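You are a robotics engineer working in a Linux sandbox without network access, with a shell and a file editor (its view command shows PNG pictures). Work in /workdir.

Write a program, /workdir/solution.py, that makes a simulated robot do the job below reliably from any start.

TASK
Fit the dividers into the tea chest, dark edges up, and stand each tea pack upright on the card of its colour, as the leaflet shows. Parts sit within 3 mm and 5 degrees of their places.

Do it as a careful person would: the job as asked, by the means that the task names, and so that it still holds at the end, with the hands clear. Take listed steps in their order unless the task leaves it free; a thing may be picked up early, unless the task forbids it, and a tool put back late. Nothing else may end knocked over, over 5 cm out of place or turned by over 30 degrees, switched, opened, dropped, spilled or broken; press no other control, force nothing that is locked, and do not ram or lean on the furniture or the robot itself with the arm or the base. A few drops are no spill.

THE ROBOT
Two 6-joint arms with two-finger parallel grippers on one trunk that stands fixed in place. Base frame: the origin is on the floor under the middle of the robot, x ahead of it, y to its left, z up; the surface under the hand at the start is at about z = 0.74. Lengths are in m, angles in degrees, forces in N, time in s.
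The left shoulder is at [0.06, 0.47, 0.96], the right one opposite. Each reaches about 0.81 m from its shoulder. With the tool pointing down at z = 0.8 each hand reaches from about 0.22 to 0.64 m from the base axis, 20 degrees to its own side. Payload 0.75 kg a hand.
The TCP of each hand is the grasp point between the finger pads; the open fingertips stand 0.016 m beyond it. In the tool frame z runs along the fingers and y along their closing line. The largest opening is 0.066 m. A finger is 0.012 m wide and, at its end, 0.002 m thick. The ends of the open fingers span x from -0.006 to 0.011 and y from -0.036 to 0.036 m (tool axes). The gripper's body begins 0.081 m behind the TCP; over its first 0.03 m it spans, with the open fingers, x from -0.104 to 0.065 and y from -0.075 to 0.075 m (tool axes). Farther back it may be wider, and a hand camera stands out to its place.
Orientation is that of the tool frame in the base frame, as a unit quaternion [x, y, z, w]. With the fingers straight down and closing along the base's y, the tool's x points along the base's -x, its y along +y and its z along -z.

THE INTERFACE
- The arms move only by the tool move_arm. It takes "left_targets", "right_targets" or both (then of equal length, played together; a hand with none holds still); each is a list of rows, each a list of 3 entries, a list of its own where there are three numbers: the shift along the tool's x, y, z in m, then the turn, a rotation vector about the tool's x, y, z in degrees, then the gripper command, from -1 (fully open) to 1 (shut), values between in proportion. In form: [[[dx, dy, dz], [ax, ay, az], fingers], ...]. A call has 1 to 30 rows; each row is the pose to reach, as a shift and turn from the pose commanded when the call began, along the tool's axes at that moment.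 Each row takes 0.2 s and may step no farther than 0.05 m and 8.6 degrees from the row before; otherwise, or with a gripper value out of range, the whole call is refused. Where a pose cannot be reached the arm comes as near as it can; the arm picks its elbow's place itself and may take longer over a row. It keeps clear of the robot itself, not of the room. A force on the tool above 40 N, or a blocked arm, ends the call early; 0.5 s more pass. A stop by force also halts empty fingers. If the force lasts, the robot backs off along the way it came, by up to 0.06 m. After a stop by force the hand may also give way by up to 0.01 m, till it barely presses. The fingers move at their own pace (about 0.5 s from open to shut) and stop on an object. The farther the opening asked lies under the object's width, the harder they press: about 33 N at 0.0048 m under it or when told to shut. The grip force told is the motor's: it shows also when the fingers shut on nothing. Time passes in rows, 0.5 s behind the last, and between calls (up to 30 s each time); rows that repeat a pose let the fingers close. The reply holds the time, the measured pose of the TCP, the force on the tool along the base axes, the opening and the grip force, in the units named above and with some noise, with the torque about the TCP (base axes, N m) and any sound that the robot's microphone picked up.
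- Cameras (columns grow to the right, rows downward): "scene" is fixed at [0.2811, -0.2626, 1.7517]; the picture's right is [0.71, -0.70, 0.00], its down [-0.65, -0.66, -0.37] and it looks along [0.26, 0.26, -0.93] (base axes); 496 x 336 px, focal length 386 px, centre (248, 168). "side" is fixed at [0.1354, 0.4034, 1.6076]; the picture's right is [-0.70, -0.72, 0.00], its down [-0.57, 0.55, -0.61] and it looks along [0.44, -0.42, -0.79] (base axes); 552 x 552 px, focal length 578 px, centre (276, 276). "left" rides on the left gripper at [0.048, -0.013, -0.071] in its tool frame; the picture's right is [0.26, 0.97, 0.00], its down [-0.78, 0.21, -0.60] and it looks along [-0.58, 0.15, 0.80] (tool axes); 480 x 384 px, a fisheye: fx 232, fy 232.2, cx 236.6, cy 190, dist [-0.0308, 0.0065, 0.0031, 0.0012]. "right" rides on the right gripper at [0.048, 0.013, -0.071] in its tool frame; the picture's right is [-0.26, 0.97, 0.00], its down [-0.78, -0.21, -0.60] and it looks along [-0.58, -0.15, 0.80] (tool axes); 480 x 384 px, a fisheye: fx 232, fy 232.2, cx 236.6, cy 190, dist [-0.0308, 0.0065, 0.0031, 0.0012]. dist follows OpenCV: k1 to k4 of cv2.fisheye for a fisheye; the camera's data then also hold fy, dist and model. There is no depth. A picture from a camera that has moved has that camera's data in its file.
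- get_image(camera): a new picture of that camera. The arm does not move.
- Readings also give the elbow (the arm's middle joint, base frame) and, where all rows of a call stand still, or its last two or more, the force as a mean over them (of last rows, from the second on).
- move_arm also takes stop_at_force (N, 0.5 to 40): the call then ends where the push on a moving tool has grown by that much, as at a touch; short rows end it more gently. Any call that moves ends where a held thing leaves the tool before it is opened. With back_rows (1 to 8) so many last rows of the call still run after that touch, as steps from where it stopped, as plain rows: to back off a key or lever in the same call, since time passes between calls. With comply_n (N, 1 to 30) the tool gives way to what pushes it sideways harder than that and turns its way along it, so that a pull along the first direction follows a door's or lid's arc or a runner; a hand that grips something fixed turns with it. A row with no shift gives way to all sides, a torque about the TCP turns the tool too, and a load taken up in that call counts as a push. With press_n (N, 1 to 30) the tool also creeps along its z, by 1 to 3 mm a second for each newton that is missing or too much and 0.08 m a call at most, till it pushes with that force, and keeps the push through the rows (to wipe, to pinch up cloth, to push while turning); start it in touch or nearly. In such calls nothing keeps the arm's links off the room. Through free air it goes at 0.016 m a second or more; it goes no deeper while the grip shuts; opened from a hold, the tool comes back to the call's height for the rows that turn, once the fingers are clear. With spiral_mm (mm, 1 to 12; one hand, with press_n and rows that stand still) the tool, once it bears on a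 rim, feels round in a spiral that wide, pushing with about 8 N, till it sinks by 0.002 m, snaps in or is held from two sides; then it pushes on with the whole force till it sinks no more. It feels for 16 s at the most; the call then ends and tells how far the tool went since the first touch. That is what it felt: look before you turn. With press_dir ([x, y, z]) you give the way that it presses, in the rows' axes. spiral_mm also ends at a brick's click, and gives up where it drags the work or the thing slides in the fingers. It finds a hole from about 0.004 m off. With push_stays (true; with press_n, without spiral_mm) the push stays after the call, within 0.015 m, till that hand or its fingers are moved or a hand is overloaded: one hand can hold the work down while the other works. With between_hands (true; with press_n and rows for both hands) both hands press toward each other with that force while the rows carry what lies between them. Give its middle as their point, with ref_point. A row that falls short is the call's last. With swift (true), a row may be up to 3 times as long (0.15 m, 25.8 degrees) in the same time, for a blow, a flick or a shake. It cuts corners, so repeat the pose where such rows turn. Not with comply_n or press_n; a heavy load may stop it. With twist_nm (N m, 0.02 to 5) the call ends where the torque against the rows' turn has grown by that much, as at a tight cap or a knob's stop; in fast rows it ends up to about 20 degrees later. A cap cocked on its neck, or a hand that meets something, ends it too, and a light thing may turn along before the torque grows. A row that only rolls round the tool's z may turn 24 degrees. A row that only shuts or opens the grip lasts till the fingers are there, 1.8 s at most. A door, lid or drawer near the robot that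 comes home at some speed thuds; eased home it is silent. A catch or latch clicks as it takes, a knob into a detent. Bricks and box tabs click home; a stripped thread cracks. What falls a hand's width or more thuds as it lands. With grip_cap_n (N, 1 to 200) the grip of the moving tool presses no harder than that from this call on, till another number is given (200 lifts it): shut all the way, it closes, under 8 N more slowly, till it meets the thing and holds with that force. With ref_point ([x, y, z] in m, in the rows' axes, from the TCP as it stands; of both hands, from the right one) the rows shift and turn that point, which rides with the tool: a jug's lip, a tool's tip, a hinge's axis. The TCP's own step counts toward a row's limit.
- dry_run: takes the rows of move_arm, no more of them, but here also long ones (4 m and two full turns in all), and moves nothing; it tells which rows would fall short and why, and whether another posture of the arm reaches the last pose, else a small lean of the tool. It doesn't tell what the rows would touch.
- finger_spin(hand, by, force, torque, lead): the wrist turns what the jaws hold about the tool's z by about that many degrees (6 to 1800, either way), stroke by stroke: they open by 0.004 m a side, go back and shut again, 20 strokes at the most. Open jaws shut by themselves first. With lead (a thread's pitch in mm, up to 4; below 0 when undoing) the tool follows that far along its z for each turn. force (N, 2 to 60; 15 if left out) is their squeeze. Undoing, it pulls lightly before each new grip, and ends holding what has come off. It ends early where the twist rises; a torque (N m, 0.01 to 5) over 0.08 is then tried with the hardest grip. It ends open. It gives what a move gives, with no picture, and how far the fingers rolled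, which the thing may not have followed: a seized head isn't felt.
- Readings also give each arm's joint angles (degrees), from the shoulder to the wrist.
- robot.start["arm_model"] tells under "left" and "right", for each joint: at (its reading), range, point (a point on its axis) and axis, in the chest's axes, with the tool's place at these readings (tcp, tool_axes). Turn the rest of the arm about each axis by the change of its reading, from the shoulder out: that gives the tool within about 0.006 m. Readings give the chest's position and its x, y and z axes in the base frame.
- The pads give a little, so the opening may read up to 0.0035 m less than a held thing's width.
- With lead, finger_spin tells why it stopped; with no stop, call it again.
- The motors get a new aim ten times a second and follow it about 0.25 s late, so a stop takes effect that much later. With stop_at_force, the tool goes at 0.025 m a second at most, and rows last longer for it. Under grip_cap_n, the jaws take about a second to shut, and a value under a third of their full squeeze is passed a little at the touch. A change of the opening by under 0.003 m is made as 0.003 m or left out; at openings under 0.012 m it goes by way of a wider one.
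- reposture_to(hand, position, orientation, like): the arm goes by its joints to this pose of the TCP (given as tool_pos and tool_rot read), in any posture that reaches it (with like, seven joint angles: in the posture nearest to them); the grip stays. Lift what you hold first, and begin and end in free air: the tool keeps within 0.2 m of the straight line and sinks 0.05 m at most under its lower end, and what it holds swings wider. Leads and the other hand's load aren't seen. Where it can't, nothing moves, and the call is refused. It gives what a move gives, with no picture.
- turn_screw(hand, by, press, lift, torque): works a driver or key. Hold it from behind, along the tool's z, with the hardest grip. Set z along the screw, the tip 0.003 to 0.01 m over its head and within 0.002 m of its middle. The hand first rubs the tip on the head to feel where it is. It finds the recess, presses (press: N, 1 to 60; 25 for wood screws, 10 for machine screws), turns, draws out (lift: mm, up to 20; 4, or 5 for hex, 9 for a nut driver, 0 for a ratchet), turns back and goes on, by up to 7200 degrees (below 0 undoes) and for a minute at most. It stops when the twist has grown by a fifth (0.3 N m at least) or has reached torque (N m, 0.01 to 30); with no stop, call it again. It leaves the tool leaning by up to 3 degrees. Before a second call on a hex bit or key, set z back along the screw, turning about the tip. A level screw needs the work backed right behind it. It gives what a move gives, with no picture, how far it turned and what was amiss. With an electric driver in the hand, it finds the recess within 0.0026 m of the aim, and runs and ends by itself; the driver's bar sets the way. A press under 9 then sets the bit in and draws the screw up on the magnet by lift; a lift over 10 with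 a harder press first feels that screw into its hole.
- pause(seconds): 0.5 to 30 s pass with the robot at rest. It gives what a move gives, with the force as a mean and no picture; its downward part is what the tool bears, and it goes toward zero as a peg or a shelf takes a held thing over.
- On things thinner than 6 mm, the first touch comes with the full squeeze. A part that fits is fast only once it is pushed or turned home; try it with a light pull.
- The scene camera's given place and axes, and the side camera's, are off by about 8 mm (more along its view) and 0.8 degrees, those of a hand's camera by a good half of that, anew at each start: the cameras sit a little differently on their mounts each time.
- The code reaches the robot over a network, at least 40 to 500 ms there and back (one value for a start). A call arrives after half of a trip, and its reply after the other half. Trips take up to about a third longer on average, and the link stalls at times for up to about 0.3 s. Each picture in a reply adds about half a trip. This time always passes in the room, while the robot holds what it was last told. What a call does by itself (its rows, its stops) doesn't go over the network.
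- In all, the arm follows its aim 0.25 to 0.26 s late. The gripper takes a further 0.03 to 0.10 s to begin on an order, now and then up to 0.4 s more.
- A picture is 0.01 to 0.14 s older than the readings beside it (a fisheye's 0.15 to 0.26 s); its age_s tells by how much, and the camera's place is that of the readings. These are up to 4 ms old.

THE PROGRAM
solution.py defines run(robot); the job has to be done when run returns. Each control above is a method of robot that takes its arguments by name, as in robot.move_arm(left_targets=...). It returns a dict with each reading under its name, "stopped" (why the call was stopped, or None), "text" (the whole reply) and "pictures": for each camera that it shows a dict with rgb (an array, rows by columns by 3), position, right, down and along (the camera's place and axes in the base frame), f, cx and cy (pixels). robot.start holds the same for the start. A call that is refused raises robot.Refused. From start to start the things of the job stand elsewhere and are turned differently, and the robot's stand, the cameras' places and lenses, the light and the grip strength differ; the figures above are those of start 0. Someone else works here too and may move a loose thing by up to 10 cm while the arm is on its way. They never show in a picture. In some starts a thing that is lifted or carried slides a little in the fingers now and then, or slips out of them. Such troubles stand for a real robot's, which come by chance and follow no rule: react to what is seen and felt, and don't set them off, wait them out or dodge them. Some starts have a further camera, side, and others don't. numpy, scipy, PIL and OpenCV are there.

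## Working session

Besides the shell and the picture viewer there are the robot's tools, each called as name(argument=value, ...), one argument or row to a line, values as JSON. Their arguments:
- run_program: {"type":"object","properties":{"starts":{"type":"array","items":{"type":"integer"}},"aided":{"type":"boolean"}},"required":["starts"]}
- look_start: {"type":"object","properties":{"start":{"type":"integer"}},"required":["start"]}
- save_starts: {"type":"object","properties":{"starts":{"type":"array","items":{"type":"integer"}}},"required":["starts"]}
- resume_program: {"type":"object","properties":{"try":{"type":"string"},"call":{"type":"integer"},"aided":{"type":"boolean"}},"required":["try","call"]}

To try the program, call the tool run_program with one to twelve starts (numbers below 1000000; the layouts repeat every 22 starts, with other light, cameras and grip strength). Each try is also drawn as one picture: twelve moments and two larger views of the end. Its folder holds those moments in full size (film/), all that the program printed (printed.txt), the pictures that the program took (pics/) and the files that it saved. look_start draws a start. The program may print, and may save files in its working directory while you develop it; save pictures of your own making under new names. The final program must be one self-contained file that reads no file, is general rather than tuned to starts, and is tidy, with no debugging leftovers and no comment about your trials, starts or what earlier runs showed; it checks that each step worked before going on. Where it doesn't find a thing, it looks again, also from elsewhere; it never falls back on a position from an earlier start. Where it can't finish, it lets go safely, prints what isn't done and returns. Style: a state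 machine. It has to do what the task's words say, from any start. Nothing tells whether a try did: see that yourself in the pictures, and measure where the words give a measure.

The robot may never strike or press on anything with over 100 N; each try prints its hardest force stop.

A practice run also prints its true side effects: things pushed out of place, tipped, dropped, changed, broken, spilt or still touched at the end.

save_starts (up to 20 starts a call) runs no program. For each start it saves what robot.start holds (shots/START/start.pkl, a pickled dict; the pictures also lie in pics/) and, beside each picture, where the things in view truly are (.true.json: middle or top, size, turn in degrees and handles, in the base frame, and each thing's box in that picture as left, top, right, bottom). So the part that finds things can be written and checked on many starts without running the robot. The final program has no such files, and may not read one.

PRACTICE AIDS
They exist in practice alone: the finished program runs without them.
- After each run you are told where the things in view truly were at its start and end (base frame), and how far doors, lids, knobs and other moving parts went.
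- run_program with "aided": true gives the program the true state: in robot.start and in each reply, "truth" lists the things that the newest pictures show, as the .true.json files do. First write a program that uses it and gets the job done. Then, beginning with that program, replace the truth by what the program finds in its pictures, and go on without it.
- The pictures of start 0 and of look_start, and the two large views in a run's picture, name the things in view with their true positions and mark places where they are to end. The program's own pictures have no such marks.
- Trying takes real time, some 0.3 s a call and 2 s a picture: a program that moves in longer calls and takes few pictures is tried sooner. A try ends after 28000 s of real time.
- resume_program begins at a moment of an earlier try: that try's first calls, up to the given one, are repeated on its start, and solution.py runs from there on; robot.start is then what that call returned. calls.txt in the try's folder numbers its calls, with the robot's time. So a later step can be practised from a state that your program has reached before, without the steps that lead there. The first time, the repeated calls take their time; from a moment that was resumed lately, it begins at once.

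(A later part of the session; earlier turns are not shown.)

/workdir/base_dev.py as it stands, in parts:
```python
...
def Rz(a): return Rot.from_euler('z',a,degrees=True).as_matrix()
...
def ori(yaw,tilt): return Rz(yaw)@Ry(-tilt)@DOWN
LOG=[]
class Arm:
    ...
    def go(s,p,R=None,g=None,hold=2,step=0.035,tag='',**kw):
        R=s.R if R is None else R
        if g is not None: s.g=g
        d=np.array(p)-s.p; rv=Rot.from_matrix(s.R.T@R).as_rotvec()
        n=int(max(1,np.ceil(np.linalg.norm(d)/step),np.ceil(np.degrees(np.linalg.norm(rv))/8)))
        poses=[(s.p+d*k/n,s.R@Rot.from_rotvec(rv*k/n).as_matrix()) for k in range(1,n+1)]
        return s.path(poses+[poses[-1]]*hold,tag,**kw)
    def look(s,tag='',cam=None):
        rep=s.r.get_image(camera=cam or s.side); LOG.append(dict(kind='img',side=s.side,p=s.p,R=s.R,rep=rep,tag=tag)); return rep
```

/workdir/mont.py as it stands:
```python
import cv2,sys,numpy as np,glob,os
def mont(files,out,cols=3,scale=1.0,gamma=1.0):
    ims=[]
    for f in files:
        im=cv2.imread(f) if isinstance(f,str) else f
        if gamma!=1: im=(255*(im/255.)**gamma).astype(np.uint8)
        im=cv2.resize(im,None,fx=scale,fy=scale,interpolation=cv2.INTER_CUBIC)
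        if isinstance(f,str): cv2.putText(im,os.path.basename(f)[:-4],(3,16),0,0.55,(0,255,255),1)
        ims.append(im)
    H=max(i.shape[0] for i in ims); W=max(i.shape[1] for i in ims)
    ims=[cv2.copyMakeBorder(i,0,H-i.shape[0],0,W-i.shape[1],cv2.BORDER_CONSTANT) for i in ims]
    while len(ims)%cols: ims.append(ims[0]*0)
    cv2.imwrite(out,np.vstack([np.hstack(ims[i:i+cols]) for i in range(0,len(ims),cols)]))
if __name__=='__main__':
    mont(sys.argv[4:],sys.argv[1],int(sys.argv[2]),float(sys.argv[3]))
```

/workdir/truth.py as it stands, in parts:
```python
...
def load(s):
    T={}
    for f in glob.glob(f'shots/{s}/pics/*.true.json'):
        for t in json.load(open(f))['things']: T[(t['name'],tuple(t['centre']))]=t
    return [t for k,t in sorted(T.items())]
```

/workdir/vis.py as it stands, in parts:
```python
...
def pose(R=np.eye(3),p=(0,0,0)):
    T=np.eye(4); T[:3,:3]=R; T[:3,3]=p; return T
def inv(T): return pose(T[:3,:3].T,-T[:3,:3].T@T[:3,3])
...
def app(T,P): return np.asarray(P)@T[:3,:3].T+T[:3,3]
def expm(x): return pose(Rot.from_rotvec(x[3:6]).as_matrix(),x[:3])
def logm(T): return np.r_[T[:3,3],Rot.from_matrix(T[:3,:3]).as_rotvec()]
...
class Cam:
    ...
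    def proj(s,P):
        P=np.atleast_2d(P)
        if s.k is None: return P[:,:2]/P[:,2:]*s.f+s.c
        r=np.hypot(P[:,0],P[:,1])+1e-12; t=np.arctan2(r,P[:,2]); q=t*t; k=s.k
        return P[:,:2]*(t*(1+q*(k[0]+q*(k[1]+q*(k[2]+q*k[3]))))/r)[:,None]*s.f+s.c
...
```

View /workdir/v/m0.png

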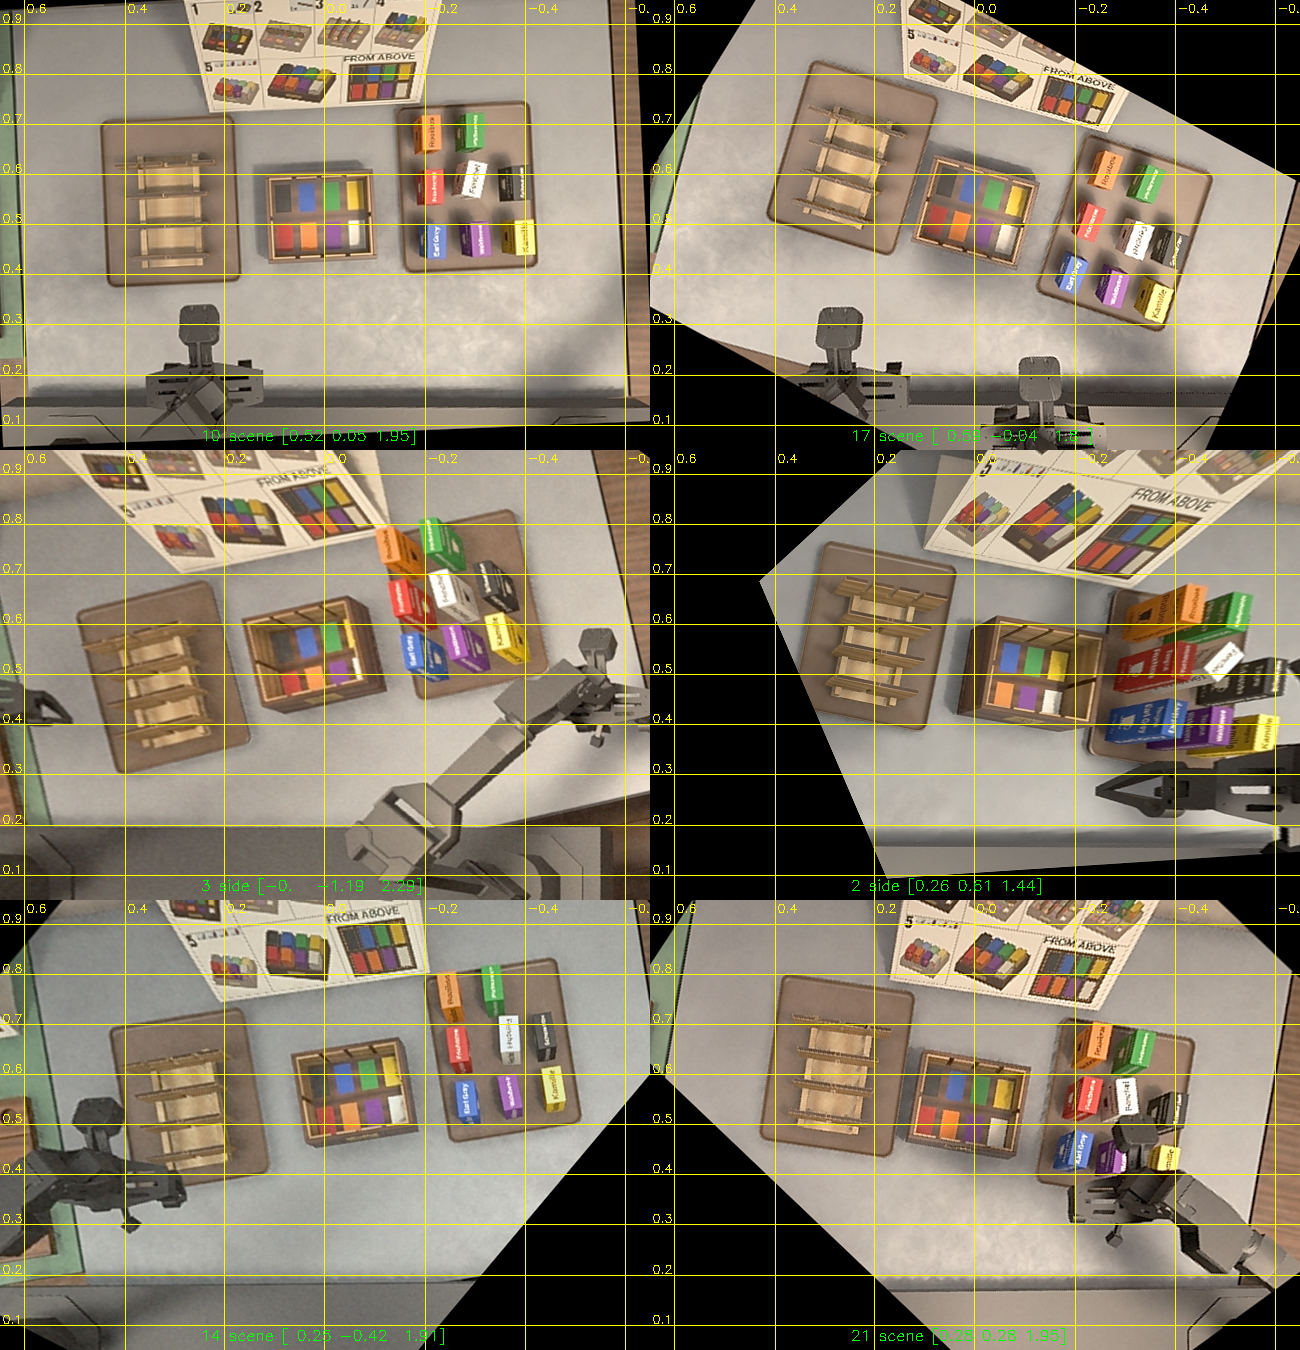

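```bash
cd /workdir; cat base_dev.py > solution.py; cat >> solution.py <<'E'
def run(robot):
    try: main(robot)
    finally: pickle.dump(LOG,open('log.pkl','wb'))
def main(robot):
    np.set_printoptions(suppress=True)
    L=Arm(robot,'left'); Rr=Arm(robot,'right')
    for A,sg in((L,1),(Rr,-1)):
        A.go([0.30,sg*0.15,0.95],ori(0,0))
        A.go([0.30,sg*0.0,0.80],ori(-sg*90,-10))
        for w in(66,50,35,20,8):
            A.go(A.p,g=1-2*w/66.1,hold=3,tag=f'w{w}'); A.look(f'finger{w}')
        A.go(A.p+[0,0,0.15],g=-1)
        A.go([0.25,sg*0.55,1.0],ori(0,0))
    rep=L.look('scene','scene')
    T={t['name']:t for t in robot.start['truth']+rep['truth']}
    h=np.array(T['long divider']['centre']); yh=T['long divider']['yaw']+90
    h[2]=0.796
    for i,(dx,dy,z,a,t) in enumerate([(-0.14,0,0.14,0,0),(-0.14,0,0.06,0,0),(-0.06,0,0.05,0,25),(-0.24,0,0.04,0,15),(-0.26,0,0.0,-90,0),(-0.12,0,0.1,-90,0),(-0.18,0.02,0.04,-90,0),(-0.12,0.02,0.04,-90,10),(-0.06,0.08,0.04,-90,20),(-0.15,0.15,0.03,-90,20),(-0.15,0.1,0.05,-45,10)]):
        if i==4: L.go(L.p+Rz(yh)@[-0.05,0,0.03],ori(yh-90,0))
        if i==5: L.go(L.p+[0,0,0.1])
        L.go(h+Rz(yh)@np.array([dx,dy,z]),ori(yh+a,t),tag=f'div{i}')
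        L.look(f'div{i}')
    L.go([0.25,0.55,1.0],ori(0,0))
    w=np.array(T['purple tea pack']['centre']); w[2]=0.826
    for i,(dx,dy,z,a,t) in enumerate([(0.02,0,0.15,0,0),(0,0,0.08,0,0),(0,0,0.04,0,0),(-0.01,0.08,0.04,0,20),(0.09,0.08,0.05,0,30),(0.09,-0.08,0.05,0,30),(0.17,0.0,0.06,0,35),(0.17,0.08,0.06,0,38),(-0.06,0.27,0.07,0,15),(-0.06,0.22,0.07,45,15)]):
        Rr.go(w+Rz(yh)@np.array([dx,dy,z]),ori(yh+a,t),tag=f'pack{i}')
        Rr.look(f'pack{i}')
E
```

```text
(no output)
```

run_program(
  starts=[8,11,18],
  aided=true,
)

```text
start 8: the program ran to its end; ended at 102 s after 74 calls; force stops 0; side effects: none; picture: runs/006_start8/film.png
truly, at the start (base frame, m): long divider middle [0.613, 0.272, 0.773], turned -93.0 degrees; short divider middle [0.433, 0.28, 0.773], turned -93.0 degrees; short divider middle [0.493, 0.278, 0.773], turned -93.0 degrees; short divider middle [0.553, 0.275, 0.773], turned -93.0 degrees; black tea pack middle [0.525, -0.371, 0.785], turned -91.0 degrees; blue tea pack middle [0.428, -0.204, 0.785], turned -95.0 degrees; green tea pack middle [0.63, -0.293, 0.785], turned -95.0 degrees; yellow tea pack middle [0.423, -0.368, 0.785], turned -92.0 degrees; red tea pack middle [0.53, -0.207, 0.785], turned -94.0 degrees; orange tea pack middle [0.632, -0.211, 0.785], turned -93.0 degrees; purple tea pack middle [0.426, -0.286, 0.785], turned -90.0 degrees; white tea pack middle [0.528, -0.289, 0.785], turned -89.0 degrees; tea chest middle [0.493, 0.007, 0.77], turned -92.0 degrees; tea tray middle [0.528, -0.289, 0.746], turned -92.0 degrees; divider holder middle [0.523, 0.276, 0.753], turned -93.0 degrees; divider tray middle [0.543, 0.275, 0.746], turned -93.0 degrees
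truly, at the end (base frame, m): long divider middle [0.613, 0.272, 0.773], turned -93.0 degrees; short divider middle [0.433, 0.28, 0.773], turned -93.0 degrees; short divider middle [0.493, 0.278, 0.773], turned -93.0 degrees; short divider middle [0.553, 0.275, 0.773], turned -93.0 degrees; black tea pack middle [0.525, -0.371, 0.785], turned -91.0 degrees; blue tea pack middle [0.428, -0.204, 0.785], turned -95.0 degrees; green tea pack middle [0.63, -0.293, 0.785], turned -95.0 degrees; yellow tea pack middle [0.423, -0.368, 0.785], turned -92.0 degrees; red tea pack middle [0.53, -0.207, 0.785], turned -94.0 degrees; orange tea pack middle [0.632, -0.211, 0.785], turned -93.0 degrees; purple tea pack middle [0.426, -0.286, 0.785], turned -90.0 degrees; white tea pack middle [0.528, -0.289, 0.785], turned -89.0 degrees; tea chest middle [0.493, 0.007, 0.77], turned -92.0 degrees; tea tray middle [0.528, -0.289, 0.746], turned -92.0 degrees; divider holder middle [0.523, 0.276, 0.753], turned -93.0 degrees; divider tray middle [0.543, 0.275, 0.746], turned -93.0 degrees
4.6 836. ] reach 0.327 err [ 1.8  0.  -3.6] [-0.08  0.41  0.21] [1.9, -0.5, -1.1] 0.0659 None
 l t 57.8 cmd [323.4 287.2 866. ] reach 0.338 err [-2.7  3.  -5. ] [0.27 0.88 0.89] [0.2, 0.1, -1.5] 0.0659 None
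div4 l t 59.5 cmd [353.4 285.6 796. ] reach 0.348 err [-4.4 -1.   1.7] [-0.16  0.17  0.08] [-2.2, 0.1, 1.1] 0.0659 None
 l t 61.6 cmd [353.4 285.6 896. ] reach 0.372 err [-4.7 -0.  -7.5] [0.27 1.05 0.08] [0.5, -0.5, -2.7] 0.0659 None
div5 l t 63.5 cmd [493.2 278.3 896. ] reach 0.493 err [-3.2 -1.2  0.7] [-0.23  0.41  0.25] [-1.6, 0.7, 0.3] 0.0659 None
div6 l t 65.5 cmd [434.3 301.4 836. ] reach 0.417 err [ 0.8  0.5 -4.7] [-0.06  0.89  0.25] [2.5, -0.4, -0.9] 0.0659 None
div7 l t 67.3 cmd [494.2 298.3 836. ] reach 0.463 err [-3.2 -1.   0.3] [-0.3   0.3  -0.12] [-2.3, 0.2, 0.7] 0.0659 None
div8 l t 69.5 cmd [557.3 355.  836. ] reach 0.507 err [-3.5 -0.7  0.1] [-0.52  0.83  0.14] [-3.5, 0.6, 1.2] 0.0659 None
div9 l t 71.7 cmd [471.1 429.6 826. ] reach 0.419 err [-2.6 -4.1 -7. ] [-0.92  1.19 -0.17] [2.1, -0.6, -0.5] 0.0659 None
div10 l t 74.3 cmd [468.4 379.7 846. ] reach 0.399 err [-2.9 -0.9 -7.5] [-0.74  1.28 -0.21] [1.5, 0.2, -1.3] 0.0659 None
 l t 77.9 cmd [ 250.  550. 1000.] reach 0.316 err [-1.8 -3.3 -5.9] [-1.6   0.57 -0.23] [0.8, -0.7, -1.2] 0.0659 None
pack0 r t 81.1 cmd [ 446. -287.  976.] reach 0.479 err [-1.5 -2.3 -0.3] [0.7  0.33 0.14] [-2.5, -1.1, -0.8] 0.0659 None
pack1 r t 83.2 cmd [ 426. -286.  906.] reach 0.435 err [ 1.9 -0.8  6.9] [ 1.02 -0.49  0.02] [0.8, -0.3, 1.0] 0.0659 None
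pack2 r t 85.0 cmd [ 426. -286.  866.] reach 0.423 err [2.7 0.4 5.2] [ 1.02 -0.49  0.02] [0.4, -1.1, 0.7] 0.0659 None
pack3 r t 87.0 cmd [ 420.2 -205.6  866. ] reach 0.407 err [-1.9  1.4 -2. ] [0.18 0.66 0.12] [1.3, 0.4, 0.1] 0.0659 None
pack4 r t 89.1 cmd [ 520.1 -210.8  876. ] reach 0.456 err [-3.6 -0.2 -0.4] [ 0.6   0.66 -0.52] [-3.3, -2.0, 0.0] 0.0659 None
pack5 r t 91.5 cmd [ 511.7 -370.6  876. ] reach 0.378 err [-1.9  2.4 -6.5] [ 0.78  1.02 -0.24] [2.5, 1.5, -1.7] 0.0659 None
pack6 r t 93.7 cmd [ 595.8 -294.9  886. ] reach 0.467 err [-2.7 -0.9 -1.7] [ 0.52  0.91 -0.09] [-2.8, -1.9, 0.0] 0.0659 None
pack7 r t 95.7 cmd [ 600. -215.  886.] reach 0.499 err [-2.4 -0.4 -1.1] [ 0.27  0.65 -0.19] [-2.2, -1.6, 1.4] 0.0659 None
pack8 r t 98.9 cmd [380.2 -13.2 896. ] reach 0.548 err [-1.3 -1.9  0.6] [-0.34  0.06  0.3 ] [-1.9, -3.4, 0.2] 0.0659 None
pack9 r t 101.5 cmd [377.6 -63.2 896. ] reach 0.483 err [-1.4 -0.1 -7.6] [-0.51  0.54 -0.31] [1.3, 3.6, -0.6] 0.0659 None

start 11: the program ran to its end; ended at 110 s after 74 calls; force stops 0; side effects: none; picture: runs/006_start11/film.png
truly, at the start (base frame, m): long divider middle [0.602, 0.33, 0.773], turned -87.0 degrees; short divider middle [0.422, 0.321, 0.773], turned -87.0 degrees; short divider middle [0.482, 0.324, 0.773], turned -87.0 degrees; short divider middle [0.542, 0.327, 0.773], turned -87.0 degrees; black tea pack middle [0.56, -0.344, 0.785], turned -87.0 degrees; blue tea pack middle [0.453, -0.183, 0.785], turned -91.0 degrees; green tea pack middle [0.659, -0.259, 0.785], turned -91.0 degrees; yellow tea pack middle [0.458, -0.347, 0.785], turned -88.0 degrees; red tea pack middle [0.555, -0.18, 0.785], turned -90.0 degrees; orange tea pack middle [0.657, -0.177, 0.785], turned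 -89.0 degrees; purple tea pack middle [0.455, -0.265, 0.785], turned -86.0 degrees; white tea pack middle [0.557, -0.262, 0.785], turned -85.0 degrees; raisin box middle [0.368, -0.773, 0.75], turned 1.0 degrees; cheese pack middle [0.483, -0.767, 0.75], turned 4.0 degrees; cocoa drink box middle [0.243, -0.78, 0.757], turned 5.0 degrees; tea chest middle [0.502, 0.03, 0.77], turned -87.0 degrees
truly, at the end (base frame, m): long divider middle [0.602, 0.33, 0.773], turned -87.0 degrees; short divider middle [0.422, 0.321, 0.773], turned -87.0 degrees; short divider middle [0.482, 0.324, 0.773], turned -87.0 degrees; short divider middle [0.542, 0.327, 0.773], turned -87.0 degrees; black tea pack middle [0.56, -0.344, 0.785], turned -87.0 degrees; blue tea pack middle [0.453, -0.183, 0.785], turned -91.0 degrees; green tea pack middle [0.659, -0.259, 0.785], turned -91.0 degrees; yellow tea pack middle [0.458, -0.347, 0.785], turned -88.0 degrees; red tea pack middle [0.555, -0.18, 0.785], turned -90.0 degrees; orange tea pack middle [0.657, -0.177, 0.785], turned -89.0 degrees; purple tea pack middle [0.455, -0.265, 0.785], turned -86.0 degrees; white tea pack middle [0.557, -0.262, 0.785], turned -85.0 degrees; tea chest middle [0.502, 0.03, 0.77], turned -87.0 degrees; tea tray middle [0.557, -0.262, 0.746], turned -88.0 degrees; breakfast tray middle [0.408, 0.796, 0.749], turned -87.0 degrees; divider holder middle [0.512, 0.326, 0.753], turned -87.0 degrees
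 -1.3 -2. ] [-0.44  0.27  0.3 ] [1.5, -0.2, 0.0] 0.0655 None
 l t 63.3 cmd [312.4 314.8 866. ] reach 0.315 err [-3.7  0.5 -4.1] [-0.03  1.13  0.56] [0.2, -0.6, -1.9] 0.0655 None
div4 l t 65.0 cmd [342.4 316.4 796. ] reach 0.323 err [-3.2 -3.8  1.3] [-0.34  0.48 -0.  ] [-1.1, 0.9, 1.1] 0.0655 None
 l t 67.2 cmd [342.4 316.4 896. ] reach 0.349 err [-4.5 -1.3 -5.9] [-0.2   1.29 -0.  ] [0.1, -0.5, -1.8] 0.0655 None
div5 l t 69.2 cmd [482.2 323.7 896. ] reach 0.467 err [-4.2 -1.4 -0.8] [-0.66  0.63  0.24] [-3.4, 2.1, -0.5] 0.0655 None
div6 l t 71.4 cmd [421.2 340.6 836. ] reach 0.391 err [ 0.5 -1.1 -1.5] [-0.43  1.04  0.08] [2.7, -0.1, -1.0] 0.0655 None
div7 l t 73.5 cmd [481.1 343.7 836. ] reach 0.435 err [-4.6 -2.8  0.3] [-0.56  0.25  0.07] [-2.7, -0.2, 0.6] 0.0655 None
div8 l t 75.7 cmd [537.9 406.8 836. ] reach 0.479 err [-3.1 -4.  -1.8] [-0.89  0.67  0.01] [-2.0, -0.3, 0.0] 0.0655 None
div9 l t 78.1 cmd [444.4 471.9 826. ] reach 0.391 err [-1.2 -4.6 -7.3] [-1.13  0.74 -0.01] [2.4, 0.0, -1.0] 0.0655 None
div10 l t 80.9 cmd [447. 422. 846.] reach 0.371 err [-1.  -1.8 -6.1] [-1.06  0.7  -0.  ] [2.6, 0.5, -1.0] 0.0655 None
 l t 84.3 cmd [ 250.  550. 1000.] reach 0.316 err [-0.8 -6.1 -6. ] [-1.72  0.69 -0.46] [-0.2, -0.4, -0.7] 0.0655 None
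pack0 r t 87.7 cmd [ 475. -264.  976.] reach 0.511 err [-3.3 -0.8 -5.8] [-1.61  0.19  0.09] [-2.6, -0.9, -1.2] 0.0659 None
pack1 r t 89.9 cmd [ 455. -265.  906.] reach 0.468 err [ 1.4 -3.  -3.8] [-1.14 -0.37 -0.02] [1.2, 0.7, 0.8] 0.0659 None
pack2 r t 91.8 cmd [ 455. -265.  866.] reach 0.457 err [ 1.3 -3.1 -1.3] [-1.13 -0.49  0.09] [1.5, -0.4, 1.9] 0.0659 None
pack3 r t 94.0 cmd [ 440.8 -185.6  866. ] reach 0.431 err [ -0.3  -3.3 -12.5] [-1.94  0.48  0.04] [1.7, 1.7, -0.1] 0.0659 None
pack4 r t 96.2 cmd [ 540.7 -180.4  876. ] reach 0.484 err [-4.6 -2.7 -5.9] [-1.81  0.52 -0.28] [-2.9, -0.8, 0.1] 0.0659 None
pack5 r t 98.8 cmd [ 549.1 -340.2  876. ] reach 0.418 err [-1.6 -5.6 -7.8] [-1.52  0.89 -0.08] [3.1, 0.1, -1.1] 0.0659 None
pack6 r t 101.2 cmd [ 624.8 -256.1  886. ] reach 0.504 err [-3.4 -6.3 -7.3] [-1.66  0.26 -0.04] [-2.1, -0.7, -0.2] 0.0659 None
pack7 r t 103.5 cmd [ 620.6 -176.2  886. ] reach 0.530 err [-3.3 -8.7 -8.7] [-1.63  0.36 -0.04] [-3.2, -1.5, -0.4] 0.0659 None
pack8 r t 106.8 cmd [381.    1.5 896. ] reach 0.556 err [ -3.4  -8.8 -13.9] [-2.52 -0.37  0.37] [-1.6, -3.2, 0.2] 0.0659 None
pack9 r t 109.7 cmd [383.6 -48.4 896. ] reach 0.497 err [ -1.3  -4.5 -21.3] [-2.66  0.23  0.12] [2.2, 2.0, -1.1] 0.0659 None

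start 18: the program ran to its end; ended at 88 s after 74 calls; force stops 0; side effects: none; picture: runs/006_start18/film.png
truly, at the start (base frame, m): long divider middle [0.609, 0.248, 0.773], turned -89.0 degrees; short divider middle [0.429, 0.243, 0.773], turned -89.0 degrees; short divider middle [0.489, 0.245, 0.773], turned -89.0 degrees; short divider middle [0.549, 0.247, 0.773], turned -89.0 degrees; black tea pack middle [0.552, -0.451, 0.785], turned -89.0 degrees; blue tea pack middle [0.449, -0.288, 0.785], turned -93.0 degrees; green tea pack middle [0.654, -0.369, 0.785], turned -93.0 degrees; yellow tea pack middle [0.45, -0.452, 0.785], turned -90.0 degrees; red tea pack middle [0.551, -0.287, 0.785], turned -92.0 degrees; orange tea pack middle [0.653, -0.287, 0.785], turned -91.0 degrees; purple tea pack middle [0.45, -0.37, 0.785], turned -88.0 degrees; white tea pack middle [0.552, -0.369, 0.785], turned -87.0 degrees; tea chest middle [0.505, -0.074, 0.77], turned -90.0 degrees; divider holder middle [0.519, 0.246, 0.753], turned -89.0 degrees; tea tray middle [0.552, -0.369, 0.746], turned -90.0 degrees; divider tray middle [0.539, 0.246, 0.746], turned -89.0 degrees
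truly, at the end (base frame, m): long divider middle [0.609, 0.248, 0.773], turned -89.0 degrees; short divider middle [0.429, 0.243, 0.773], turned -89.0 degrees; short divider middle [0.489, 0.245, 0.773], turned -89.0 degrees; short divider middle [0.549, 0.247, 0.773], turned -89.0 degrees; black tea pack middle [0.552, -0.451, 0.785], turned -89.0 degrees; blue tea pack middle [0.449, -0.288, 0.785], turned -93.0 degrees; green tea pack middle [0.654, -0.369, 0.785], turned -93.0 degrees; yellow tea pack middle [0.45, -0.452, 0.785], turned -90.0 degrees; red tea pack middle [0.551, -0.287, 0.785], turned -92.0 degrees; orange tea pack middle [0.653, -0.287, 0.785], turned -91.0 degrees; purple tea pack middle [0.45, -0.37, 0.785], turned -88.0 degrees; white tea pack middle [0.552, -0.369, 0.785], turned -87.0 degrees; tea chest middle [0.505, -0.074, 0.77], turned -90.0 degrees; tea tray middle [0.552, -0.369, 0.746], turned -90.0 degrees; breakfast tray middle [0.446, 0.695, 0.749], turned -90.0 degrees; divider holder middle [0.519, 0.246, 0.753], turned -89.0 degrees
h 0.350 err [ 1.1  1.5 -3.5] [-0.14  0.29  0.02] [1.2, -1.6, -0.9] 0.0659 None
 l t 50.8 cmd [319.  242.9 866. ] reach 0.360 err [-2.6  1.8 -4.6] [0.16 0.49 0.78] [0.7, -0.1, -1.6] 0.0659 None
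div4 l t 52.4 cmd [349.  243.5 796. ] reach 0.369 err [-3.6 -0.6  1.8] [-0.32 -0.    0.13] [-1.5, 0.4, 0.7] 0.0659 None
 l t 54.0 cmd [349.  243.5 896. ] reach 0.392 err [-3.3  0.6 -6.9] [0.24 0.73 0.21] [0.6, -0.6, -1.4] 0.0659 None
div5 l t 55.8 cmd [489.  245.9 896. ] reach 0.503 err [-1.  -3.2  1.6] [-0.49  0.32  0.21] [-3.0, 1.5, -0.2] 0.0659 None
div6 l t 57.5 cmd [428.7 264.9 836. ] reach 0.429 err [-0.5 -0.8 -6.3] [-0.09  0.89 -0.03] [3.1, -0.5, -1.5] 0.0659 None
div7 l t 58.9 cmd [488.7 265.9 836. ] reach 0.466 err [-2.1 -3.1  0.4] [-0.38  0.25  0.03] [-2.2, 1.7, -0.1] 0.0659 None
div8 l t 60.6 cmd [547.6 326.9 836. ] reach 0.496 err [-2.  -3.  -0.4] [-0.79  0.3   0.26] [-3.1, -0.1, 1.3] 0.0659 None
div9 l t 62.5 cmd [456.4 395.4 826. ] reach 0.399 err [-2.6 -5.4 -6.4] [-1.12  0.75  0.02] [2.3, -0.1, -0.7] 0.0659 None
div10 l t 64.7 cmd [457.3 345.4 846. ] reach 0.394 err [-3.9 -1.2 -7.8] [-0.57  1.2   0.18] [1.0, 0.5, -1.7] 0.0659 None
 l t 67.8 cmd [ 250.  550. 1000.] reach 0.316 err [-5.3 -4.4 -8.3] [-2.06  0.46  0.11] [0.5, 0.1, -1.1] 0.0659 None
pack0 r t 70.5 cmd [ 470.  -369.7  976. ] reach 0.474 err [-1.9 -1.7 -0.8] [ 0.46  0.23 -0.2 ] [-2.5, -0.6, -0.9] 0.0659 None
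pack1 r t 72.2 cmd [ 450. -370.  906.] reach 0.428 err [ 2.7 -0.4  5.2] [ 0.69 -0.57 -0.31] [-0.1, -0.6, 1.3] 0.0659 None
pack2 r t 73.7 cmd [ 450. -370.  866.] reach 0.416 err [3.4 1.3 5. ] [ 0.69 -0.68 -0.31] [0.5, -0.4, 0.5] 0.0659 None
pack3 r t 75.3 cmd [ 438.6 -290.2  866. ] reach 0.370 err [ 1.7  2.1 -2.9] [ 0.06  0.55 -0.06] [3.0, 1.1, -1.8] 0.0659 None
pack4 r t 77.0 cmd [ 538.6 -288.4  876. ] reach 0.429 err [-4.   0.3 -0.2] [0.14 0.46 0.23] [-1.6, -1.3, 0.3] 0.0659 None
pack5 r t 79.1 cmd [ 541.4 -448.4  876. ] reach 0.392 err [ 0.1  2.7 -6.3] [ 0.7   0.93 -0.1 ] [1.8, -0.2, -1.2] 0.0659 None
pack6 r t 80.9 cmd [ 620. -367.  886.] reach 0.465 err [-4.4 -1.2 -1.3] [ 0.44  0.71 -0.14] [-2.6, -0.7, 0.1] 0.0659 None
pack7 r t 82.6 cmd [ 618.6 -287.   886. ] reach 0.479 err [-2.9 -0.2 -2. ] [0.35 0.66 0.09] [-3.2, -1.1, 0.3] 0.0659 None
pack8 r t 85.5 cmd [ 385.3 -101.1  896. ] reach 0.476 err [-0.1 -4.2 -2.9] [-0.93 -0.07 -0.08] [-1.0, -1.8, -0.3] 0.0659 None
pack9 r t 87.8 cmd [ 386.2 -151.1  896. ] reach 0.425 err [-0.6  2.4 -6.2] [-0.26  0.29  0.05] [2.7, 1.0, -0.6] 0.0659 None
```

```bash
cd /workdir; P=runs/006_start8/pics; python3 mont.py v/m0.png 4 0.8 $(ls $P/*.png | sed -n '5,9p;10,14p;16,25p'); python3 mont.py v/m1.png 4 0.8 $(ls $P/*.png | sed -n '26,37p')
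```

```text
(no output)
```

View /workdir/v/m0.png

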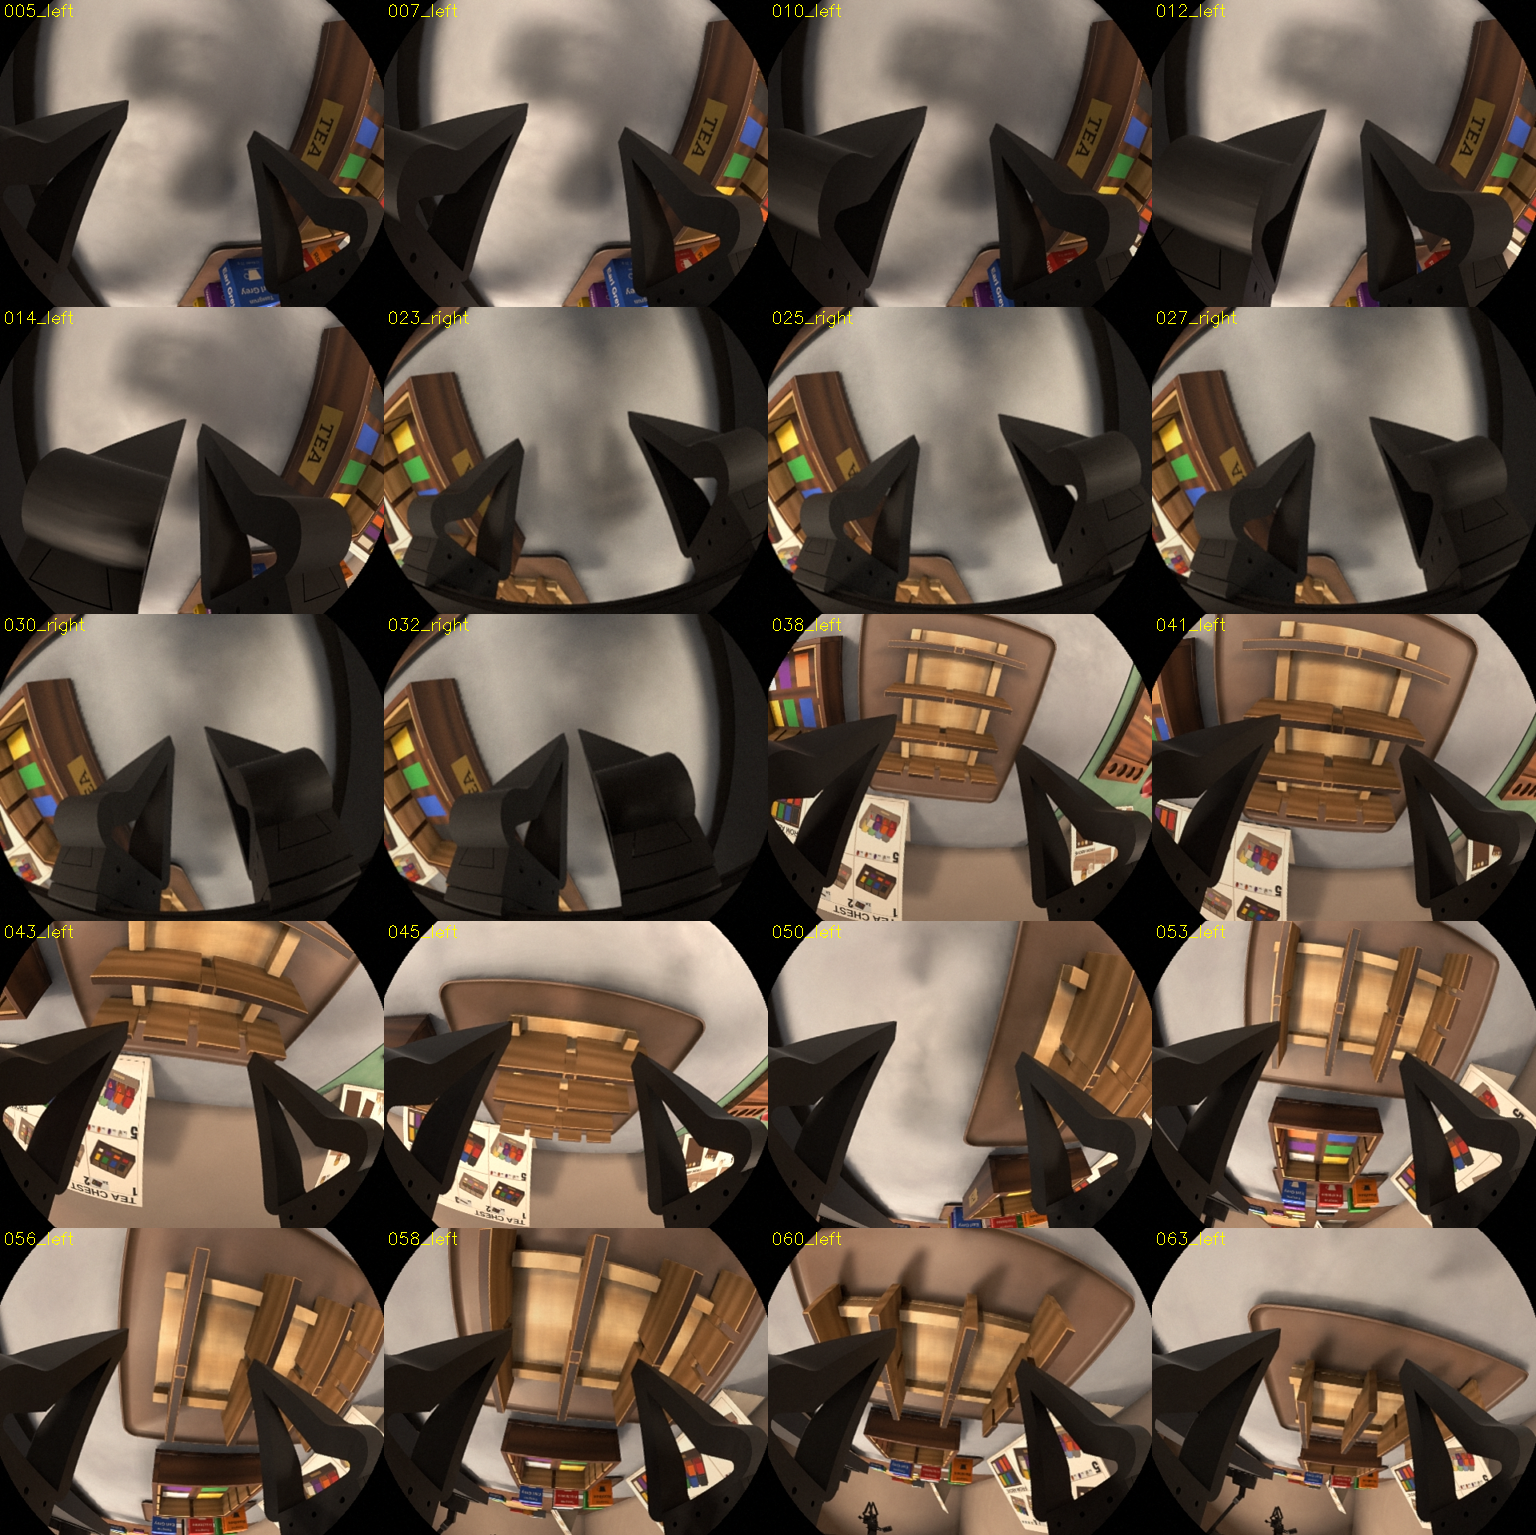

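View /workdir/v/m1.png

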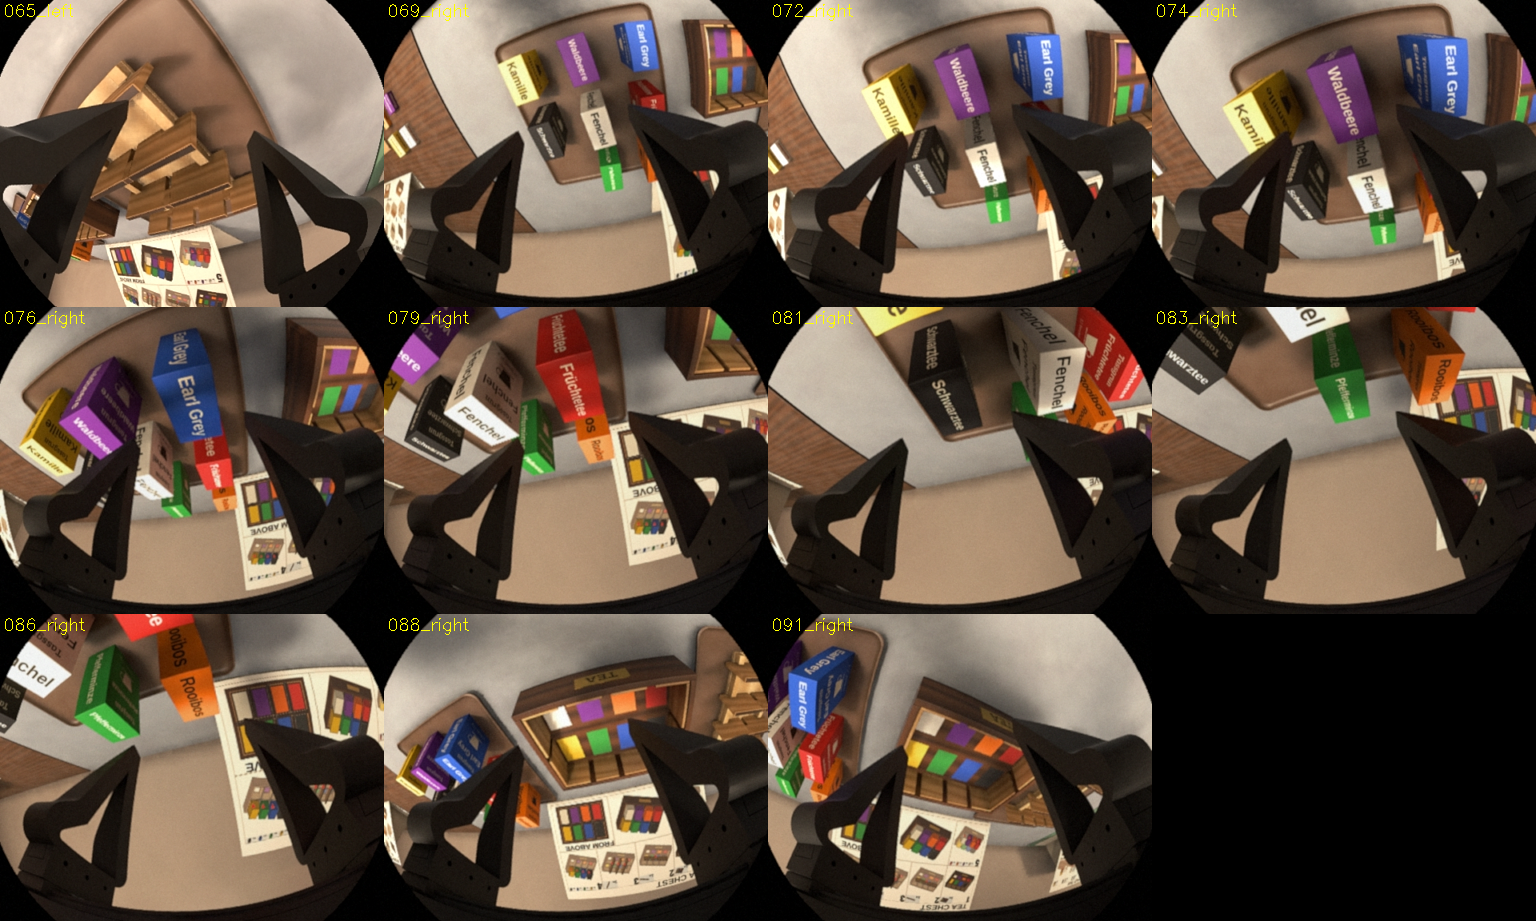

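```bash
cd /workdir; python3 -c "
import cv2
from mont import mont
P='runs/006_start8/pics/'
a=cv2.imread(P+'058_left.png')[0:260,90:440]
b=cv2.imread(P+'045_left.png')[60:320,50:400]
mont([a,b],'v/a.png',2,2.4,0.8)
a=cv2.imread(P+'007_left.png'); b=cv2.imread(P+'025_right.png')
for im in(a,b):
    pass
mont([a[100:384],b[100:384]],'v/b.png',1,2.6,0.45)
"
```

```text
(no output)
```

View /workdir/v/a.png

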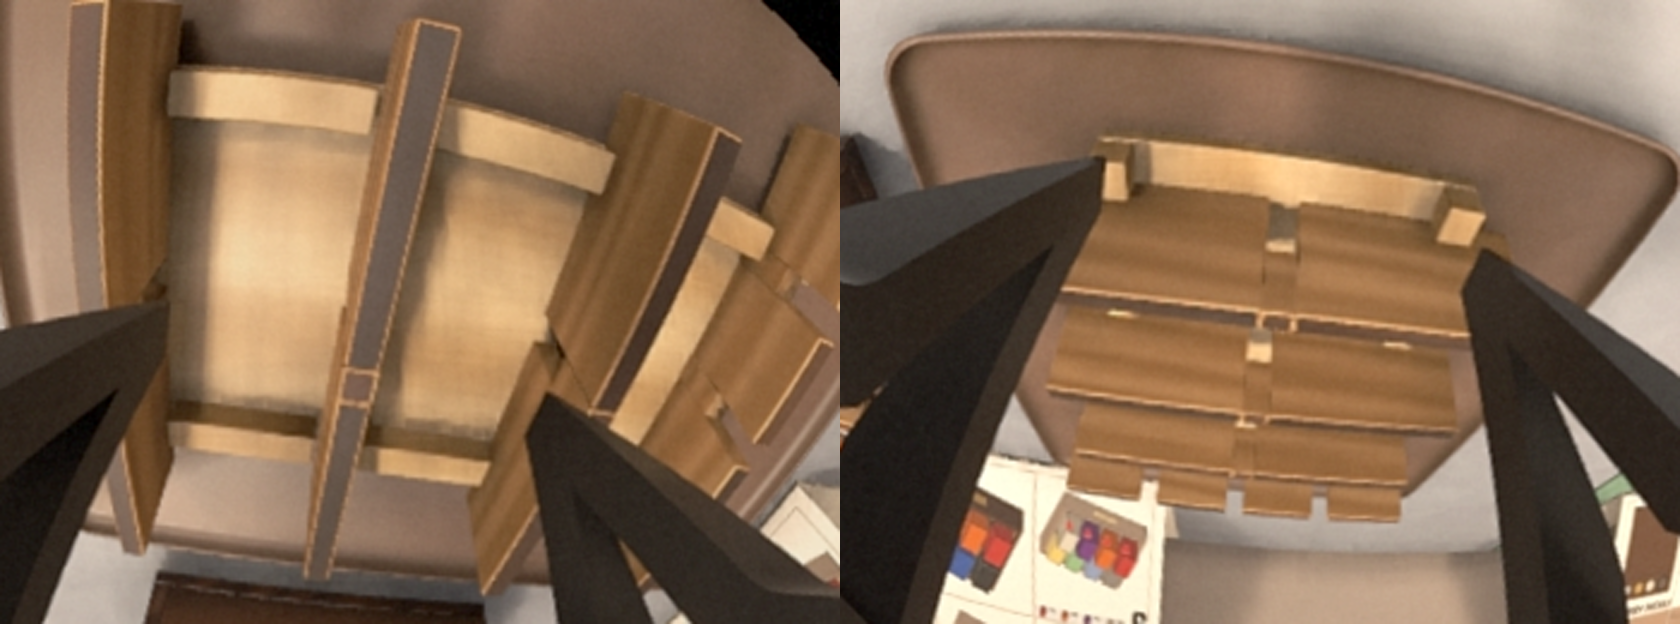

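View /workdir/v/b.png

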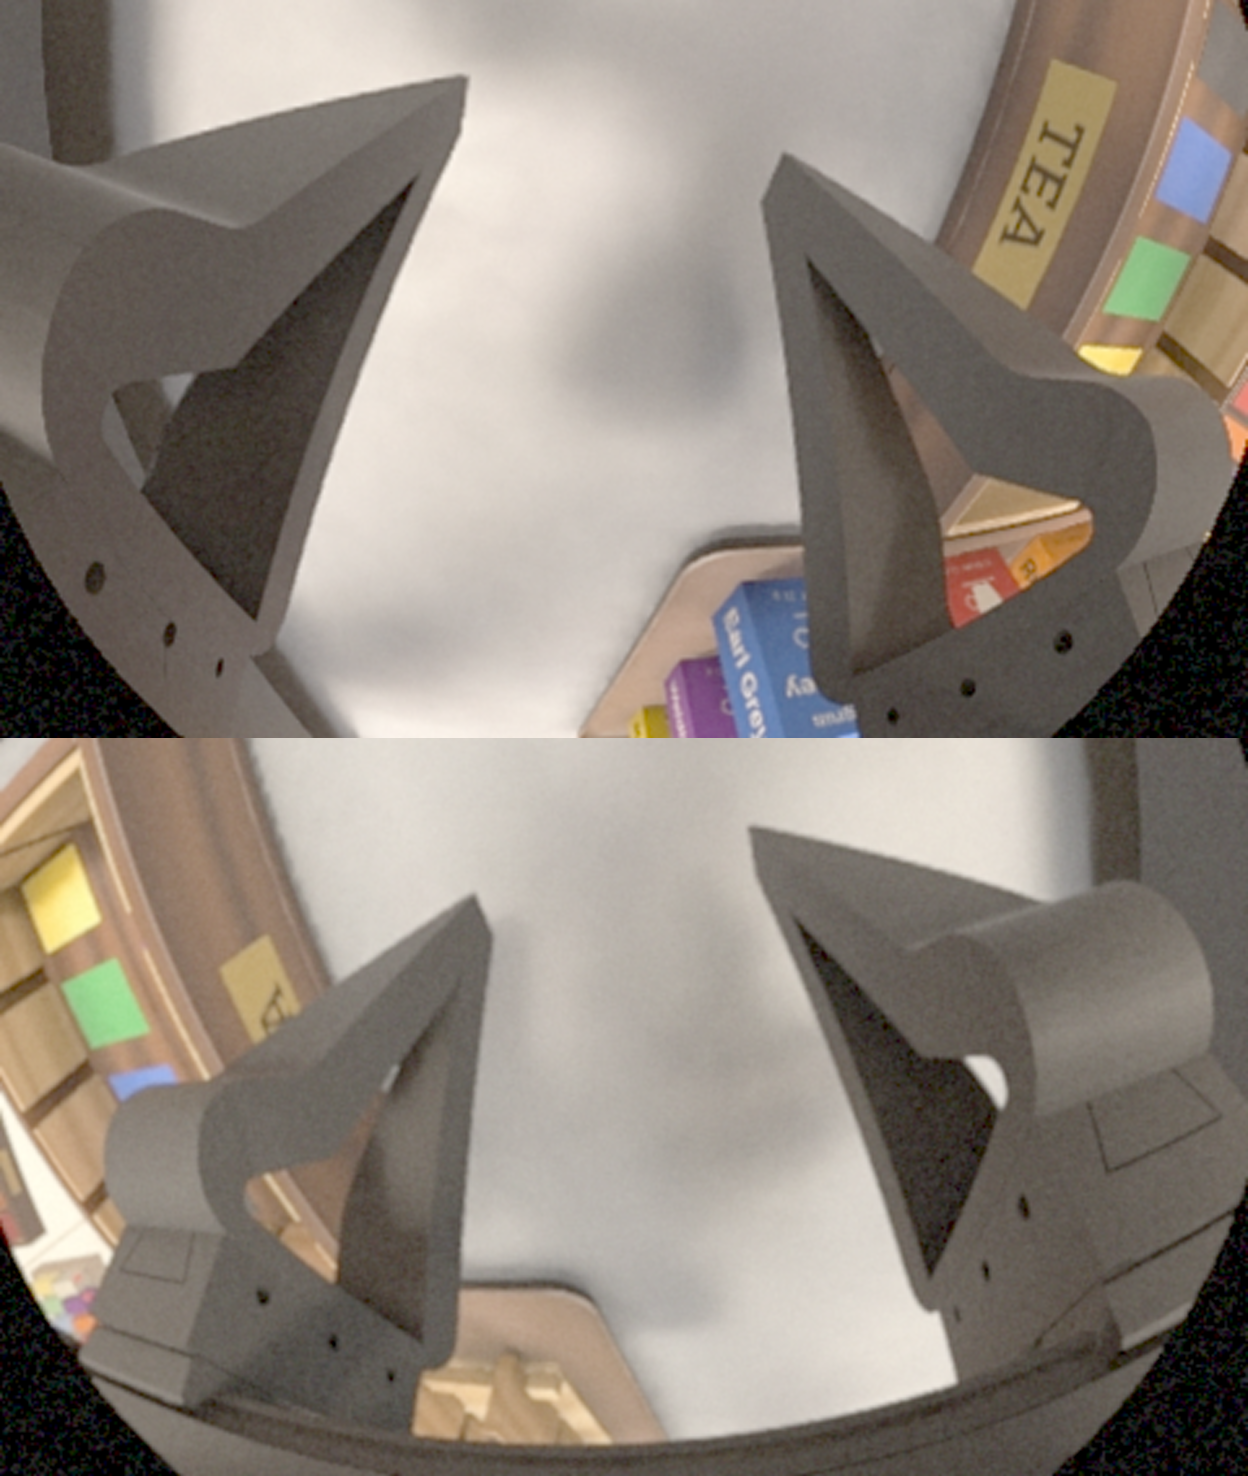

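```bash
cd /workdir; cat > fitfinger.py <<'E'
from vis import *
from scipy.optimize import least_squares
from mont import mont
np.set_printoptions(suppress=True,linewidth=200,precision=2)
sets={}
XN={'left':[],'right':[]}
for s in range(22):
    st=pickle.load(open(f'shots/{s}/start.pkl','rb'))
    for side in XN:
        c=Cam(st['pictures'][side]); Tm=pose(Rot.from_quat(st[side+'_tool_rot']).as_matrix(),st[side+'_tool_pos'])
        XN[side].append(inv(Tm)@c.T); sets[(s,side)]=[(c,st[side+'_width'])]
for side in XN:
    L=np.array([logm(x) for x in XN[side]]); print(side,L.mean(0).round(5).tolist(),L.std(0)*1000)
    XN[side]=expm(L.mean(0))
for s in(8,11,18):
    for e in pickle.load(open(f'runs/006_start{s}/log.pkl','rb')):
        if e['kind']=='move': mv=e
        elif e['tag'].startswith('finger'): sets[(s,e['side'])].append((Cam(e['rep']['pictures'][e['side']]),mv['rep'][e['side']+'_width']))
pickle.dump((sets,XN),open('fing.pkl','wb'))
obs=[('left',[[(180,128.8),(177.7,150),(104.6,349),(40,162.7)],[(302,158.5),(293,178),(312,363),(431,245)]]),('right',[[(182.7,160.4),(189,176),(175,338),(77,232.7)],[(288.5,133.8),(290.4,150.8),(355.8,317),(402,163.5)]])]
w=sets[(8,'left')][2][1]; print(w)
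def res(x):
    V=x[:12].reshape(4,3); out=[]
    for k,(side,uv) in enumerate(obs):
        c=sets[(8,side)][0][0]; T=inv(pose(p=x[12+3*k:15+3*k])@XN[side])
        for sg,u in zip((-1,1),uv):
            r=c.proj(app(T,(V+[0,w/2,0])*[1,sg,1]))-u; r[3]*=0.1; out.append(r.ravel())
    return np.concatenate(out+[x[12:]*100,(V[:3,1]-[0.002,0.001,0.0])*2000,(V[:2,2]-0.016)*2000,[(V[0,0]+V[1,0])*2000]])
r=least_squares(res,np.r_[.005,.001,.016,-.006,0,.016,-.02,0,-.06,.015,.025,-.03,np.zeros(6)])
print(r.x[:12].reshape(4,3)*1000,r.x[12:]*1000,r.fun)
pickle.dump(r.x,open('fing0.pkl','wb'))
E
python3 fitfinger.py
```

```text
left [0.04748, -0.01323, -0.0709, -0.5436, -0.41908, 1.26329] [0.17 0.12 0.17 0.86 1.03 1.17]
right [0.04846, 0.01195, -0.07197, -0.44868, -0.58306, 1.75888] [0.17 0.2  0.11 1.11 1.17 1.43]
0.05
[[  4.47  -0.18  16.12]
 [ -4.46  -0.53  15.87]
 [-22.23   3.3  -54.16]
 [ 20.03  14.3  -40.6 ]] [-7.43  1.73  7.24 -1.66 -0.32 -3.18] [-2.1   0.21 -2.16  0.01  3.06 -2.21 -0.58  0.21 -0.72  0.31 -0.54 -1.25  2.26  2.7  -0.15 -0.13  0.49 -1.55  1.63 -1.26 -1.64  0.65  0.22 -0.34  2.9  -0.54  3.17  0.66 -4.43  0.73 -0.32 -0.04 -0.74
  0.17  0.72 -0.17 -0.03 -0.32 -4.36 -3.07  6.6   0.23 -0.25  0.02]
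```

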